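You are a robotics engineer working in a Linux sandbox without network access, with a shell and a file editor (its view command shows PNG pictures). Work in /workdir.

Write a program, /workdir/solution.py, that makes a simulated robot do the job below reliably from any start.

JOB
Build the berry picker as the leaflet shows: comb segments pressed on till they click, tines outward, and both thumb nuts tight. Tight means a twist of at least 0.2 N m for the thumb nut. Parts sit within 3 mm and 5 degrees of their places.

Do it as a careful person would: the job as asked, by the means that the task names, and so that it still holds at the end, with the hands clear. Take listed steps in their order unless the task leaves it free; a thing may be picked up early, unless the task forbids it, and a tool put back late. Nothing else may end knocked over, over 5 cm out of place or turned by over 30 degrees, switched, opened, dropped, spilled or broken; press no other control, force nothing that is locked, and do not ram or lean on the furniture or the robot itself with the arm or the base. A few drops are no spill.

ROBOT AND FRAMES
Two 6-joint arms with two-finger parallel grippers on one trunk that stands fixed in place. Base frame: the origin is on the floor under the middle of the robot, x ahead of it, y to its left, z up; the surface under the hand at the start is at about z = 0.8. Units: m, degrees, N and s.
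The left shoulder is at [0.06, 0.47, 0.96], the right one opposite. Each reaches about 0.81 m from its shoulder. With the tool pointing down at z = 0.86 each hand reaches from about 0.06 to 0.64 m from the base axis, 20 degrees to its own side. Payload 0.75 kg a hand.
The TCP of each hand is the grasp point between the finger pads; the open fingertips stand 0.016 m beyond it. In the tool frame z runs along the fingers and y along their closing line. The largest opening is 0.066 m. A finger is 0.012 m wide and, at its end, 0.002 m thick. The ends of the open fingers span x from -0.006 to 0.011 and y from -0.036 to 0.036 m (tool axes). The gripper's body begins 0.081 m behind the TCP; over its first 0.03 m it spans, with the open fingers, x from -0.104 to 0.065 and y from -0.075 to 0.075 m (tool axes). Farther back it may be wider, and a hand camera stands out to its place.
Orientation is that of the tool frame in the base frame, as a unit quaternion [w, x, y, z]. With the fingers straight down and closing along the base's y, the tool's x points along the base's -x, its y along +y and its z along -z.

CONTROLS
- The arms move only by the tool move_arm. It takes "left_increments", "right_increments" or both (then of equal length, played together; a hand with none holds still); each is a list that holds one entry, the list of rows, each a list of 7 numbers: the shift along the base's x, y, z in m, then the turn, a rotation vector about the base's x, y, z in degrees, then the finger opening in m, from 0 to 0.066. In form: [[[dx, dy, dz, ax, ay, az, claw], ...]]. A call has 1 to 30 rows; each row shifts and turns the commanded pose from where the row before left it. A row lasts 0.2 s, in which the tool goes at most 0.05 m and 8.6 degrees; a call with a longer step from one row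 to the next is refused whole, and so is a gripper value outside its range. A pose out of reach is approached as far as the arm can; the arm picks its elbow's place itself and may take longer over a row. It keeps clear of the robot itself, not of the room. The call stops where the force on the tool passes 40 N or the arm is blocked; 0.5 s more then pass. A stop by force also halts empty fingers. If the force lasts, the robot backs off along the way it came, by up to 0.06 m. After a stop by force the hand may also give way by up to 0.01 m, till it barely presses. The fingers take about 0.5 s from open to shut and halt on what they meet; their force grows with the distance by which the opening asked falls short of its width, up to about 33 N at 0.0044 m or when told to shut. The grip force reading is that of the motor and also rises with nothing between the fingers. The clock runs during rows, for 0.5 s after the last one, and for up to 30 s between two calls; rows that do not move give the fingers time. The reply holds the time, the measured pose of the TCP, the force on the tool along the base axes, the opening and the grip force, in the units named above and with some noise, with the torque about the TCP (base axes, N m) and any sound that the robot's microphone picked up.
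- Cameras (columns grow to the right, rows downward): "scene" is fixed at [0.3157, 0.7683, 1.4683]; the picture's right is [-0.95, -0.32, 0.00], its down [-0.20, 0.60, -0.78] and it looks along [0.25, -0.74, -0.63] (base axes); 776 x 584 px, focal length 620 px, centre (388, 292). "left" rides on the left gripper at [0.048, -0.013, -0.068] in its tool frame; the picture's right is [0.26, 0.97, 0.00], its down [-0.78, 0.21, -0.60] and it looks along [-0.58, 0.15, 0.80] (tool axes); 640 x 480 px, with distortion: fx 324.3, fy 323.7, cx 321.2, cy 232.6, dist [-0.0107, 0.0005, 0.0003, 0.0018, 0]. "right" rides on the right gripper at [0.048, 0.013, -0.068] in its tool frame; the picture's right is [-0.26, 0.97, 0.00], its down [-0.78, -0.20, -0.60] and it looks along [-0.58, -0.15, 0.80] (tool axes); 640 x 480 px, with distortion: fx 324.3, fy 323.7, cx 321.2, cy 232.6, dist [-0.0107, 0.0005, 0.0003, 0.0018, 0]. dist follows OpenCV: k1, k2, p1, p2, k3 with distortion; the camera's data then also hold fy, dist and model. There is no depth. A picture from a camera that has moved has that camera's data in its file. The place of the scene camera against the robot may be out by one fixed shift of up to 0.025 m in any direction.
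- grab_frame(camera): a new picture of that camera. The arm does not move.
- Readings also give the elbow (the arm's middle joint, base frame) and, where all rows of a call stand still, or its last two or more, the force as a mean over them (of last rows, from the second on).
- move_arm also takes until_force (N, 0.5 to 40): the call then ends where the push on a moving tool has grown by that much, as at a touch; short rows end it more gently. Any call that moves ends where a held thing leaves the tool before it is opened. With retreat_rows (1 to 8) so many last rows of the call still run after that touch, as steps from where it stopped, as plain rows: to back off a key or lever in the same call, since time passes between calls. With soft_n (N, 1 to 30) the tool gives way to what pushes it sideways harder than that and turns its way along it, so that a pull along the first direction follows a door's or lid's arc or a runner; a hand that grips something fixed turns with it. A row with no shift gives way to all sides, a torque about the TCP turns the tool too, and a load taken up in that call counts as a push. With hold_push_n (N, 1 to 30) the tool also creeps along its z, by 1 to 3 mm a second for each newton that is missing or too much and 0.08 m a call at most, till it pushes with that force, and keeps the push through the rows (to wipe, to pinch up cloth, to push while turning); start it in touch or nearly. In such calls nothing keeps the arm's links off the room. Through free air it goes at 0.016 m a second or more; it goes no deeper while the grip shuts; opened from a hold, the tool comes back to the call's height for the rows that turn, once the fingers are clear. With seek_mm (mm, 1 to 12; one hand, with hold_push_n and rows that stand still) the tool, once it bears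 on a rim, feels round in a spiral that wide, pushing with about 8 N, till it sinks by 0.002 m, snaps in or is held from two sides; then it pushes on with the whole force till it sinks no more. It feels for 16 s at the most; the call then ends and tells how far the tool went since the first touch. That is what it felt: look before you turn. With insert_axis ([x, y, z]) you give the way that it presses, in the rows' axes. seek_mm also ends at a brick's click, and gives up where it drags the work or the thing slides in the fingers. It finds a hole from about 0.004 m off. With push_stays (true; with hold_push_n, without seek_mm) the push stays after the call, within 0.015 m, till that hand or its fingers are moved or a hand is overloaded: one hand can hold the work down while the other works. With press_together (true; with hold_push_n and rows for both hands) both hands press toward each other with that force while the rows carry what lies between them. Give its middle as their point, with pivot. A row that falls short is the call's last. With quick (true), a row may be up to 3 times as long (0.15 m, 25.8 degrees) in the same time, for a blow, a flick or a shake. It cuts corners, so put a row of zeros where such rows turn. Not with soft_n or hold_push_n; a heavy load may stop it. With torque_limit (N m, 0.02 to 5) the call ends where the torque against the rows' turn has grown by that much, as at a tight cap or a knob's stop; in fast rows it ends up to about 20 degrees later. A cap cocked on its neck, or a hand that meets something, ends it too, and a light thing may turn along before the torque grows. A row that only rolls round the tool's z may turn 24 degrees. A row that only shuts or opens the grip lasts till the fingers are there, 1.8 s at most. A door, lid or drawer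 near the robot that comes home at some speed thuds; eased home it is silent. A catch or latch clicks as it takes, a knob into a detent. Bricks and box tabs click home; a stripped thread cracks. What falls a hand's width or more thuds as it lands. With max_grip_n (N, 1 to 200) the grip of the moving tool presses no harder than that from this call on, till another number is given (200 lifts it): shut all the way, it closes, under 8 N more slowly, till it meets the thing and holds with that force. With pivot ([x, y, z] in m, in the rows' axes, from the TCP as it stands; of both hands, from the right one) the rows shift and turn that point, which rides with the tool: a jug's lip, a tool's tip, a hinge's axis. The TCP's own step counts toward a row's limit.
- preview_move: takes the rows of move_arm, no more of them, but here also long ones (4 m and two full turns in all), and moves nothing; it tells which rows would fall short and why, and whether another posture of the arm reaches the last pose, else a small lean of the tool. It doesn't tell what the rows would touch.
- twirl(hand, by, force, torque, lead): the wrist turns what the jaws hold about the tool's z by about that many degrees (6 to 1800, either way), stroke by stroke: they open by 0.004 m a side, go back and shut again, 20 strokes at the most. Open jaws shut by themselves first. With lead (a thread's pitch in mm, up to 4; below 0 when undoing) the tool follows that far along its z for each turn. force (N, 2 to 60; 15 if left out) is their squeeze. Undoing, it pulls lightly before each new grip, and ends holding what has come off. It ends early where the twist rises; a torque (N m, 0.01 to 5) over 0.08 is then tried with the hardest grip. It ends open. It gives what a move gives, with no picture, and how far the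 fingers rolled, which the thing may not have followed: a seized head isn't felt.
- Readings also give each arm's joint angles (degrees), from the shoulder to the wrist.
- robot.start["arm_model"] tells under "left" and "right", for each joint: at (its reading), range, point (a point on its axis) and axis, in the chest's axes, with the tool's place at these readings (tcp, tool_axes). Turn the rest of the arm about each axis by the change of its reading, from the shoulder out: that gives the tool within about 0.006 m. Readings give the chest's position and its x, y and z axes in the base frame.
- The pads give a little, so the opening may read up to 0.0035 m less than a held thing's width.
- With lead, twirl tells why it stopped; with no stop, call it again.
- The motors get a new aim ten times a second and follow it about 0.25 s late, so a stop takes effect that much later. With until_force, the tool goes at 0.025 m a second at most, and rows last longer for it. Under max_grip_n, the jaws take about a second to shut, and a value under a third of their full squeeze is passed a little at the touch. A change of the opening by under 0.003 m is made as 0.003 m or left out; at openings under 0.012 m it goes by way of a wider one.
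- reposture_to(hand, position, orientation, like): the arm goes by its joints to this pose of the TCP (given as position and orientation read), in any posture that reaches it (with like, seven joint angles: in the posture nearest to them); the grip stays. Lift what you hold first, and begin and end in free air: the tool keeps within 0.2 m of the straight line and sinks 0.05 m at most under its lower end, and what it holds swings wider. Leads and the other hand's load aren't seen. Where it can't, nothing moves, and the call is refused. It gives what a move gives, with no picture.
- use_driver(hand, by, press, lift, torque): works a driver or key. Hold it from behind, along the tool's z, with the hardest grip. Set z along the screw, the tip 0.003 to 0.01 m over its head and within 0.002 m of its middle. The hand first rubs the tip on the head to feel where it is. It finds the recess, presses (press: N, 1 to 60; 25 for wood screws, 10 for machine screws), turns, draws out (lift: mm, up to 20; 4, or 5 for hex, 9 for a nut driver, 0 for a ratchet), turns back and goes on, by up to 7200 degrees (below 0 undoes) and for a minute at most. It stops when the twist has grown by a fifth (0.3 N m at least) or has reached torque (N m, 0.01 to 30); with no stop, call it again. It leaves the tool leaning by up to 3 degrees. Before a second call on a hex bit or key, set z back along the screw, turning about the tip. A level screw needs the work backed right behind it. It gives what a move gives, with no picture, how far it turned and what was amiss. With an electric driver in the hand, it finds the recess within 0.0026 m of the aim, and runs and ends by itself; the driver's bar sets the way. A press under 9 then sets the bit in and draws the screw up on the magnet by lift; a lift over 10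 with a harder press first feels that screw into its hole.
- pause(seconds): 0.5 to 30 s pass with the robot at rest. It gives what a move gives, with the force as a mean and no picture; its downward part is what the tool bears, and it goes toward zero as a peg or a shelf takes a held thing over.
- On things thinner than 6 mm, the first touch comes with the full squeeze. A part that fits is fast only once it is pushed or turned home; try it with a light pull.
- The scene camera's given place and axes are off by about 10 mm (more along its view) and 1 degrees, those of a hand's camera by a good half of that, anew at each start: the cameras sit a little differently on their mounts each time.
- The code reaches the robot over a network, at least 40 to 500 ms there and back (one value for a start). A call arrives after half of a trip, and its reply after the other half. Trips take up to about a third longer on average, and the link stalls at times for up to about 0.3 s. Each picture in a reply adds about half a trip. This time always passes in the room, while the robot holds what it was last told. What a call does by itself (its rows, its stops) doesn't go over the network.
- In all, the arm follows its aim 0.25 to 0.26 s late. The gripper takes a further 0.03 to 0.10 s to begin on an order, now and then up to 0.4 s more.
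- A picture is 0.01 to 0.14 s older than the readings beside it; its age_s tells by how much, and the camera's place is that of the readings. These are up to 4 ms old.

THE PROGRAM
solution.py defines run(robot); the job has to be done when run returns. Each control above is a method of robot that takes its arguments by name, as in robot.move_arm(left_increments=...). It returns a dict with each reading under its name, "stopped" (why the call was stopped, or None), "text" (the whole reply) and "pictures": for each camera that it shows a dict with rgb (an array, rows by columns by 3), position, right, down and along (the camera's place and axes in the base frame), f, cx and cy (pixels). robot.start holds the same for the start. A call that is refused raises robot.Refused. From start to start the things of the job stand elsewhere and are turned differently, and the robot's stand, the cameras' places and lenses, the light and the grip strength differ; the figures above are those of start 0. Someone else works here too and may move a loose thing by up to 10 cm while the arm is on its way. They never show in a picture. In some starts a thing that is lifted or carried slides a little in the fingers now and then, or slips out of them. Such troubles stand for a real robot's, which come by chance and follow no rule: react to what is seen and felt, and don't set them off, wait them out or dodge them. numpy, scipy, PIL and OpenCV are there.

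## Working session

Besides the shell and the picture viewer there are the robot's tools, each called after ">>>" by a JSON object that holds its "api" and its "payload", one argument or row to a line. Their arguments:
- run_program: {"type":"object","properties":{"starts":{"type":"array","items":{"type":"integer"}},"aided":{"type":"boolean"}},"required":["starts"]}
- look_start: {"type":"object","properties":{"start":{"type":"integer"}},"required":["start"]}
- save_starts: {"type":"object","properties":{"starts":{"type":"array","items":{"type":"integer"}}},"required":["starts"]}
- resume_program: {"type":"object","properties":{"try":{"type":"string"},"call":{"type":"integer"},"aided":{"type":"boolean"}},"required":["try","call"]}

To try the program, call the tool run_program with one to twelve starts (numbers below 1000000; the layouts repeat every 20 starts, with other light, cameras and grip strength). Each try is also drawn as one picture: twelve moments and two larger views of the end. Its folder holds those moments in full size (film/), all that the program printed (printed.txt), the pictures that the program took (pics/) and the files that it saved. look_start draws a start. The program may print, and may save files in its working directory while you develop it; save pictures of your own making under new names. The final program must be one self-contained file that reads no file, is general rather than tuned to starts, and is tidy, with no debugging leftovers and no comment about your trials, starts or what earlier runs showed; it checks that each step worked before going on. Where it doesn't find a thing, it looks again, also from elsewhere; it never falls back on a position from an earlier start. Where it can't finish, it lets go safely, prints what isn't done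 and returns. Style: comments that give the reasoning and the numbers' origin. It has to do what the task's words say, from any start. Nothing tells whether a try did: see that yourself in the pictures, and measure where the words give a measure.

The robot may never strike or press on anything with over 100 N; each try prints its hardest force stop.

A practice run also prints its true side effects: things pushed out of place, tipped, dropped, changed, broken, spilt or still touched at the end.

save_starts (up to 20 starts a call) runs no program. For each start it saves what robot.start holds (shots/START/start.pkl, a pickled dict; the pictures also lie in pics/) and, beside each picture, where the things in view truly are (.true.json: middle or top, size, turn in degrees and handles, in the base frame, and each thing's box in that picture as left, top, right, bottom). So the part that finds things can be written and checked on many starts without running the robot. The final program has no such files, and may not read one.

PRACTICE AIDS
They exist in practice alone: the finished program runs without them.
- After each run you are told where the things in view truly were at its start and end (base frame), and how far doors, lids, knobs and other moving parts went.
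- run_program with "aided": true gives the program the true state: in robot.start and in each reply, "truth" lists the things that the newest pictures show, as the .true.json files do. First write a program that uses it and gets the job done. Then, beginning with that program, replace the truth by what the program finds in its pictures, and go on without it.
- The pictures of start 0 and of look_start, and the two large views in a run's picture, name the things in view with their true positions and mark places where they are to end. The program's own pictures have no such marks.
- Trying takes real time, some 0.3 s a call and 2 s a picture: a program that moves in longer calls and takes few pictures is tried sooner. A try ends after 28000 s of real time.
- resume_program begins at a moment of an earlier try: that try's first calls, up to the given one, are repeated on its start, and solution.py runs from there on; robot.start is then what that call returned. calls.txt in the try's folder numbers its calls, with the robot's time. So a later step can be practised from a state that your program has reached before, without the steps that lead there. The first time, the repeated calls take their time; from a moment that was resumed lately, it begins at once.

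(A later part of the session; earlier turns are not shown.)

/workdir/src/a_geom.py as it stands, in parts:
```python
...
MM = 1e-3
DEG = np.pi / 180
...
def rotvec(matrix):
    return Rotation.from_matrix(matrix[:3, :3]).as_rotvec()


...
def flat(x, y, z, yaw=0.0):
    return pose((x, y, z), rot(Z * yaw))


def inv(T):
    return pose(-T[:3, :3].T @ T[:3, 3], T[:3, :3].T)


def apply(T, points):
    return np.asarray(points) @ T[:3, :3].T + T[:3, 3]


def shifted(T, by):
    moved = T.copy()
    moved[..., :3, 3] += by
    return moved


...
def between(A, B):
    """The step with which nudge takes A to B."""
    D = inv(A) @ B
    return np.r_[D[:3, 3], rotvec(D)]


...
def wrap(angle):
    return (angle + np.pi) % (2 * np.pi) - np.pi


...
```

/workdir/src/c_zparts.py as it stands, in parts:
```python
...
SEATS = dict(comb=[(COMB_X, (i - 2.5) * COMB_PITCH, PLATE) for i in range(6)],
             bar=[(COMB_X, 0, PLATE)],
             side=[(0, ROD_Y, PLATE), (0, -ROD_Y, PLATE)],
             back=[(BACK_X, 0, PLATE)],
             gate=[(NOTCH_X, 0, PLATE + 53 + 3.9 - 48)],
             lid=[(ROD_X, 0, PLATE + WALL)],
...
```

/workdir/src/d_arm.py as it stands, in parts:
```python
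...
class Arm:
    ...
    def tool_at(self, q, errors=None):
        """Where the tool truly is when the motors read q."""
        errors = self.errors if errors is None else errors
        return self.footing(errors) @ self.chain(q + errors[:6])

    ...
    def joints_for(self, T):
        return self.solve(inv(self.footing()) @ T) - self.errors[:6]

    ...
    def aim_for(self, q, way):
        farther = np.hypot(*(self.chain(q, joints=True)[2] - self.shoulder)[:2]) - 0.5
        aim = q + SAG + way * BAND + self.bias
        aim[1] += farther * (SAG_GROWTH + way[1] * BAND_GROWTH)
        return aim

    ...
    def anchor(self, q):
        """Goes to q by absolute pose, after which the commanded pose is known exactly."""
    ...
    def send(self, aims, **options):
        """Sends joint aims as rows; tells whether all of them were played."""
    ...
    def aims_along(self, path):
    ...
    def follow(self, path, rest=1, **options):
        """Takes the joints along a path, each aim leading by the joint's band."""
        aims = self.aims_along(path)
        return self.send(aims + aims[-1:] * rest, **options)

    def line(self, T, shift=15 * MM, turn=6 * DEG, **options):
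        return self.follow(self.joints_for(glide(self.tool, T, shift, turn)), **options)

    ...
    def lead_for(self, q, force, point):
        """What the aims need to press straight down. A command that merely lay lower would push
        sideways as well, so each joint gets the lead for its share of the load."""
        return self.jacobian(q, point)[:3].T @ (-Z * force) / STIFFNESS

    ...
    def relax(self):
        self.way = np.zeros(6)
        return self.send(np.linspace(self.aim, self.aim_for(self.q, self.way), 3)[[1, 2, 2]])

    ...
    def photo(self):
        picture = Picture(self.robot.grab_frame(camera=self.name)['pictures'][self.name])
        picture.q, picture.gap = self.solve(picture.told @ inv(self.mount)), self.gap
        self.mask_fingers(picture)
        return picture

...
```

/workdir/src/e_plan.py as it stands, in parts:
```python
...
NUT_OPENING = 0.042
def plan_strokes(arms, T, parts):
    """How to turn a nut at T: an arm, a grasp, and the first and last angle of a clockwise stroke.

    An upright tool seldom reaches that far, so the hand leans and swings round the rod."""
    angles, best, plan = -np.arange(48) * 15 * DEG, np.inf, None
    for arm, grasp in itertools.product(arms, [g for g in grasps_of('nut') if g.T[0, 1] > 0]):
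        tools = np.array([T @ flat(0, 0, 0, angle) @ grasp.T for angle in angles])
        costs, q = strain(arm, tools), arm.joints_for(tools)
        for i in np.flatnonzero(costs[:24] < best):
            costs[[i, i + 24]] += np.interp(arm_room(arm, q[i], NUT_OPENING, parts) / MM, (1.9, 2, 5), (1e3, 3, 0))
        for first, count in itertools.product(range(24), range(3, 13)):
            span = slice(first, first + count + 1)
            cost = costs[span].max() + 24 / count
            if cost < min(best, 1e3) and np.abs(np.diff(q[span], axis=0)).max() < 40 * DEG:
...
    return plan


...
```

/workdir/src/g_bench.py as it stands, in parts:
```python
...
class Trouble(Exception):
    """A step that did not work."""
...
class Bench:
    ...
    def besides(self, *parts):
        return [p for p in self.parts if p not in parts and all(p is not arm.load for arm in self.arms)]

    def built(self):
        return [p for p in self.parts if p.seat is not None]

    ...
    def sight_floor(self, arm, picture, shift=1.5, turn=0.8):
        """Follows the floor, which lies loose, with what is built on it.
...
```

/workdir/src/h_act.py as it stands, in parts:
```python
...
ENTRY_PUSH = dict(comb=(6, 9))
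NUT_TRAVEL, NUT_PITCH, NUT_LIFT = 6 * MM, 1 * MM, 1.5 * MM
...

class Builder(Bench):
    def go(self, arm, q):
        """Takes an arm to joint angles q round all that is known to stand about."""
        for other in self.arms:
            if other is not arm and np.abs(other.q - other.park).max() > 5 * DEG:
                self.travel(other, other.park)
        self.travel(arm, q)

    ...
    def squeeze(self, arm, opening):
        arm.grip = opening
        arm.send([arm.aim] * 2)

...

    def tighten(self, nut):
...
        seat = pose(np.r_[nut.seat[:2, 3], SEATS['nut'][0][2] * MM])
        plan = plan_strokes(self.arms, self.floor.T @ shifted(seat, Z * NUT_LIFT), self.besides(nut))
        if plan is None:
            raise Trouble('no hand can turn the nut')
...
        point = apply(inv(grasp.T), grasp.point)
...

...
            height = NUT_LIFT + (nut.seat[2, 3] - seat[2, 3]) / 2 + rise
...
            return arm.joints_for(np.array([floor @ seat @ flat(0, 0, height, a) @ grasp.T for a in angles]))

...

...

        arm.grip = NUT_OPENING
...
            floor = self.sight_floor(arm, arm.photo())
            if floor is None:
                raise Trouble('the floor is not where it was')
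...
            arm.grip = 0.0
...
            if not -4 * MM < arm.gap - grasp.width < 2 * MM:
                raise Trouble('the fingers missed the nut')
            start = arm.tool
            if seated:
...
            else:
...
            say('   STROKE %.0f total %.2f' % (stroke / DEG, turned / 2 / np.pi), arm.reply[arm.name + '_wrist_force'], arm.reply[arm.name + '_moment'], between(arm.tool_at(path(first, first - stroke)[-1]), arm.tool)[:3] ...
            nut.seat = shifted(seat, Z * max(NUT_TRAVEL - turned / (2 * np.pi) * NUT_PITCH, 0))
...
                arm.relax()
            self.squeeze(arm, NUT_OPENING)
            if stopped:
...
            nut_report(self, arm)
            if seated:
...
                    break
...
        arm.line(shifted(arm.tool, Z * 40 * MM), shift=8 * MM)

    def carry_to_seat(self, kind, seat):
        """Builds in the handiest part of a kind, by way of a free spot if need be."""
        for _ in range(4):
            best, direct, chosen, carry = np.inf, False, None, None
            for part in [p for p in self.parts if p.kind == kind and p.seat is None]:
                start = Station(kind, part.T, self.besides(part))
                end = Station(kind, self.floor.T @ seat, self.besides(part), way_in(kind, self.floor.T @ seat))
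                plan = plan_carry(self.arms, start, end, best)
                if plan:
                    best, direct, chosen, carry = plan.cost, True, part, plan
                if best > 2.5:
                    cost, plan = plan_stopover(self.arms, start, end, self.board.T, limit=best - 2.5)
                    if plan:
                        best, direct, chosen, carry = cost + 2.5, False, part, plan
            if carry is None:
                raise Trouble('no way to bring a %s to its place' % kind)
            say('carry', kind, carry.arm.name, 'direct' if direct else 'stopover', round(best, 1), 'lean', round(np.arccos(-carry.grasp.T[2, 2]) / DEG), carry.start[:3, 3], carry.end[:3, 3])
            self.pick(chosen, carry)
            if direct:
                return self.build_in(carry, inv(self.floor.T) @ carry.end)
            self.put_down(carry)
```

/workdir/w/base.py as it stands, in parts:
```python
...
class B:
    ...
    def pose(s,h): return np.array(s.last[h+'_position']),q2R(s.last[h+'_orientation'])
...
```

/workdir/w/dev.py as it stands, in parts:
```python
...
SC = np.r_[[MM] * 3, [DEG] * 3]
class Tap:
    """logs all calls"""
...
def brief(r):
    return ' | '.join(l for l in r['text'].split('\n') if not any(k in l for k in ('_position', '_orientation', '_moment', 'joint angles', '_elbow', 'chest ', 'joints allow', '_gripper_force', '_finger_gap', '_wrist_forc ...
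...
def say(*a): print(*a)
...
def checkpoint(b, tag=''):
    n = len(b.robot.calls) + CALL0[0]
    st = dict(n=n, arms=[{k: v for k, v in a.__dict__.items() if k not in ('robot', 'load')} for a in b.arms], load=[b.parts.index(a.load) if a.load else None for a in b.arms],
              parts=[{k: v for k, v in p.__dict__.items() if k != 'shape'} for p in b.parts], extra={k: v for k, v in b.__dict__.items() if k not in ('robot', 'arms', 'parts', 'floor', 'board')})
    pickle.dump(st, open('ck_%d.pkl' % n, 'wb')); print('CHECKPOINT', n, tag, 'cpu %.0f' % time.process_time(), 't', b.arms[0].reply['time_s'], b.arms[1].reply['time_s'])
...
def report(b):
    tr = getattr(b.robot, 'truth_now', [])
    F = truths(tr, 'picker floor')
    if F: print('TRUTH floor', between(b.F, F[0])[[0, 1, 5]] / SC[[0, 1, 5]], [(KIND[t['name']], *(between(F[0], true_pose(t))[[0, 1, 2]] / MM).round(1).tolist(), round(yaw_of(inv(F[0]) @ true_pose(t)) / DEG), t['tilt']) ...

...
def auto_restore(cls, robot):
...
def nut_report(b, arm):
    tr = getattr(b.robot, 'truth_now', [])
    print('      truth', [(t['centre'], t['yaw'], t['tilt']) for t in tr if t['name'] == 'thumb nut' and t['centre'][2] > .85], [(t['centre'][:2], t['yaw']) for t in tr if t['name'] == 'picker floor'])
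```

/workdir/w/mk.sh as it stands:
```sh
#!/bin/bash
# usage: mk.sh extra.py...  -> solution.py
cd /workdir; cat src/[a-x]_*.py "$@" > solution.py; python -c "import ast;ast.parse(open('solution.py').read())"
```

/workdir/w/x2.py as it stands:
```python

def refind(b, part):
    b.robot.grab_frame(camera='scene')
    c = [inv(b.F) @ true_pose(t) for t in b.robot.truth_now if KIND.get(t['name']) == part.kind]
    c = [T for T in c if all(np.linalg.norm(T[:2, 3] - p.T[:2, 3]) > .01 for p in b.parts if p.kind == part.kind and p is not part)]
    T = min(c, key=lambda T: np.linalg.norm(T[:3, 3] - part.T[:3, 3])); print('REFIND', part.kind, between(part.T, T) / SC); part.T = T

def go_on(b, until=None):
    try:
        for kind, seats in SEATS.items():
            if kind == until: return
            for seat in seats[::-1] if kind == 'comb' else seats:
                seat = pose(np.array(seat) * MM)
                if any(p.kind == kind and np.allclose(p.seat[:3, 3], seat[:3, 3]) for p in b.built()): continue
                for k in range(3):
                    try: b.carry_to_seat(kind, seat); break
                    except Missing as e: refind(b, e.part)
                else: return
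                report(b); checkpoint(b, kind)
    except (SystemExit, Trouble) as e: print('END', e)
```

```bash
cd /workdir && cut -c1-650 runs/025_start6/log.txt | grep -v "pic "
```

```text
   fit floor 0.45 n275 [-0.9  0.1 -0.3 -0.1  0.1 -0.1]
start roll 166.7 [ 7.2 65.2 90. ] [6.2, -5.2, 1.5] [-0.23, 0.04, -0.06] 0.0244 28.8 time_s: 1088.5      truth [([0.432, 0.12, 0.903], 169.0, 0)] [([0.422, 0.059], -89.0)]
5 roll 162.2 [ 7.3 65.1 89.9] [-9.7, 8.6, 4.0] [-0.13, -0.19, 0.43] 0.0244 28.8 time_s: 1089.5      truth [([0.432, 0.12, 0.903], 165.0, 0)] [([0.422, 0.059], -89.0)]
10 roll 157.2 [ 7.2 65.  89.9] [-4.1, 2.8, 5.5] [0.14, 0.03, 0.47] 0.0244 29.5 time_s: 1090.5      truth [([0.432, 0.12, 0.903], 160.0, 0)] [([0.422, 0.059], -89.0)]
15 roll 152.1 [ 7.2 65.2 89.9] [-1.9, -0.8, 5.6] [0.18, -0.03, 0.5] 0.0246 28.9 time_s: 1091.5      truth [([0.432, 0.12, 0.903], 157.0, 0)] [([0.422, 0.059], -89.0)]
20 roll 146.9 [ 7.5 65.1 89.7] [4.6, -5.3, 7.7] [0.06, 0.18, 0.39] 0.025 28.8 time_s: 1092.5      truth [([0.432, 0.12, 0.903], 156.0, 0)] [([0.422, 0.059], -89.0)]
25 roll 142.0 [ 7.5 65.3 89.6] [-1.9, 0.5, 4.1] [-0.1, 0.01, 0.39] 0.025 29.0 time_s: 1093.5      truth [([0.432, 0.12, 0.903], 156.0, 0)] [([0.422, 0.059], -89.0)]
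30 roll 136.8 [ 7.2 65.9 89.6] [-8.8, 7.0, 2.3] [-0.16, -0.13, 0.28] 0.025 28.8 time_s: 1094.6      truth [([0.432, 0.12, 0.903], 156.0, 0)] [([0.422, 0.059], -89.0)]
35 roll 131.6 [ 7.4 66.6 89.3] [-7.8, 6.8, 1.7] [-0.01, -0.17, 0.16] 0.0247 29.2 time_s: 1095.6      truth [([0.432, 0.12, 0.903], 156.0, 0)] [([0.422, 0.059], -89.0)]
40 roll 126.7 [ 7.5 67.4 89.2] [-7.0, 6.6, 0.5] [-0.11, -0.22, 0.28] 0.0244 29.5 time_s: 1096.6      truth [([0.432, 0.12, 0.903], 156.0, 0)] [([0.422, 0.059], -89.0)]
45 roll 122.1 [ 8.1 68.  89.2] [-2.2, 0.7, 6.5] [0.16, 0.03, 0.47] 0.0244 29.3 time_s: 1097.6      truth [([0.432, 0.12, 0.903], 156.0, 0)] [([0.422, 0.059], -89.0)]
50 roll 116.7 [ 8.5 68.2 89.2] [-5.8, 5.3, 2.1] [0.11, 0.03, 0.4] 0.0248 29.4 time_s: 1098.7      truth [([0.432, 0.12, 0.903], 155.0, 0)] [([0.422, 0.059], -89.0)]
55 roll 111.9 [ 8.5 67.6 89.1] [-0.2, 0.1, 3.8] [0.02, 0.13, 0.41] 0.025 28.4 time_s: 1099.7      truth [([0.432, 0.12, 0.903], 155.0, 0)] [([0.422, 0.059], -89.0)]
60 roll 106.5 [ 9.1 68.3 89.1] [-7.7, 6.7, 1.4] [-0.01, -0.08, 0.29] 0.025 29.0 time_s: 1100.7      truth [([0.432, 0.12, 0.903], 155.0, 0)] [([0.422, 0.059], -89.0)]
   fit floor 0.42 n277 [-0.7  0.  -0.2 -0.1  0.2 -0.4]
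   fit floor 0.42 n277 [-0.7  0.  -0.2 -0.1  0.2 -0.4]
start roll 166.1 [ 6.5 66.5 88.3] [-3.0, 3.9, -0.5] [0.18, 0.06, -0.09] 0.025 29.0 time_s: 1110.1      truth [([0.432, 0.12, 0.903], 155.0, 0)] [([0.422, 0.059], -89.0)]
5 roll 161.5 [ 6.7 66.3 88.3] [6.2, -6.0, -1.4] [0.04, 0.11, 0.25] 0.0247 29.3 time_s: 1111.1      truth [([0.432, 0.12, 0.903], 155.0, 0)] [([0.422, 0.059], -89.0)]
10 roll 156.3 [ 7.  66.  88.3] [6.0, -5.4, -2.2] [0.05, 0.1, 0.3] 0.0244 28.9 time_s: 1112.1      truth [([0.432, 0.12, 0.903], 155.0, 0)] [([0.422, 0.059], -89.0)]
15 roll 151.5 [ 7.5 65.4 88.1] [-12.5, 8.7, 3.0] [0.06, -0.12, 0.4] 0.0244 29.7 time_s: 1113.0      truth [([0.432, 0.12, 0.903], 155.0, 0)] [([0.422, 0.059], -89.0)]
20 roll 146.7 [ 7.4 65.8 88. ] [-8.1, 5.3, 1.6] [0.06, -0.06, 0.44] 0.0248 29.3 time_s: 1114.2      truth [([0.432, 0.12, 0.903], 154.0, 0)] [([0.422, 0.059], -89.0)]
25 roll 141.6 [ 7.3 66.1 88.1] [-4.4, 2.3, 2.1] [0.01, 0.1, 0.4] 0.025 28.7 time_s: 1115.2      truth [([0.432, 0.12, 0.903], 154.0, 0)] [([0.422, 0.059], -89.0)]
30 roll 136.6 [ 7.4 66.4 88.1] [-4.6, 3.9, 1.0] [-0.07, -0.01, 0.3] 0.025 29.2 time_s: 1116.2      truth [([0.432, 0.12, 0.903], 154.0, 0)] [([0.422, 0.059], -89.0)]
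35 roll 131.1 [ 7.6 67.  88.1] [-4.5, 4.0, 1.5] [0.15, -0.05, 0.22] 0.0248 28.8 time_s: 1117.2      truth [([0.432, 0.12, 0.903], 154.0, 0)] [([0.422, 0.059], -89.0)]
40 roll 126.1 [ 7.8 67.2 88.1] [-5.0, 4.5, 1.7] [0.03, -0.12, 0.18] 0.0244 28.6 time_s: 1118.2      truth [([0.432, 0.12, 0.903], 154.0, 0)] [([0.422, 0.059], -89.0)]
45 roll 121.4 [ 8.6 68.  88. ] [-2.5, 2.4, 3.8] [0.17, -0.01, 0.37] 0.0244 29.4 time_s: 1119.2      truth [([0.432, 0.12, 0.903], 154.0, 0)] [([0.422, 0.059], -89.0)]
50 roll 116.5 [ 9.  68.8 87.9] [-2.2, 2.0, 2.9] [0.08, 0.04, 0.45] 0.0244 29.2 time_s: 1120.3      truth [([0.432, 0.12, 0.903], 153.0, 0)] [([0.422, 0.059], -89.0)]
55 roll 111.5 [ 9.9 69.6 87.9] [-8.7, 8.3, 1.8] [0.1, -0.02, 0.39] 0.0248 29.1 time_s: 1121.3      truth [([0.432, 0.12, 0.903], 153.0, 0)] [([0.422, 0.059], -89.0)]
60 roll 106.1 [10.7 70.1 88.2] [-7.2, 6.9, 0.9] [-0.02, 0.04, 0.17] 0.0246 29.2 time_s: 1122.4      truth [([0.432, 0.12, 0.903], 153.0, 0)] [([0.422, 0.059], -89.0)]
free roll 161.2 [ 6.5 65.3 90. ] [-3.8, 2.6, 2.2] [-0.02, -0.17, 0.1] 0.0415 0.0 time_s: 1127.9      truth [([0.432, 0.12, 0.903], 153.0, 0)] [([0.422, 0.059], -89.0)]
free roll 156.1 [ 5.5 66.  88.6] [-10.8, 10.3, -1.0] [-0.01, -0.13, 0.11] 0.0415 0.0 time_s: 1128.9      truth [([0.432, 0.12, 0.903], 153.0, 0)] [([0.422, 0.059], -89.0)]
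free roll 151.3 [ 6.3 65.6 88.6] [-1.9, 0.2, 0.5] [0.01, 0.17, 0.15] 0.0415 0.1 time_s: 1130.1      truth [([0.432, 0.12, 0.903], 153.0, 0)] [([0.422, 0.059], -89.0)]
free roll 146.1 [ 6.4 66.  88.6] [-7.6, 5.8, -1.1] [-0.01, -0.15, 0.11] 0.0415 0.1 time_s: 1131.2      truth [([0.432, 0.12, 0.903], 153.0, 0)] [([0.422, 0.059], -89.0)]
```

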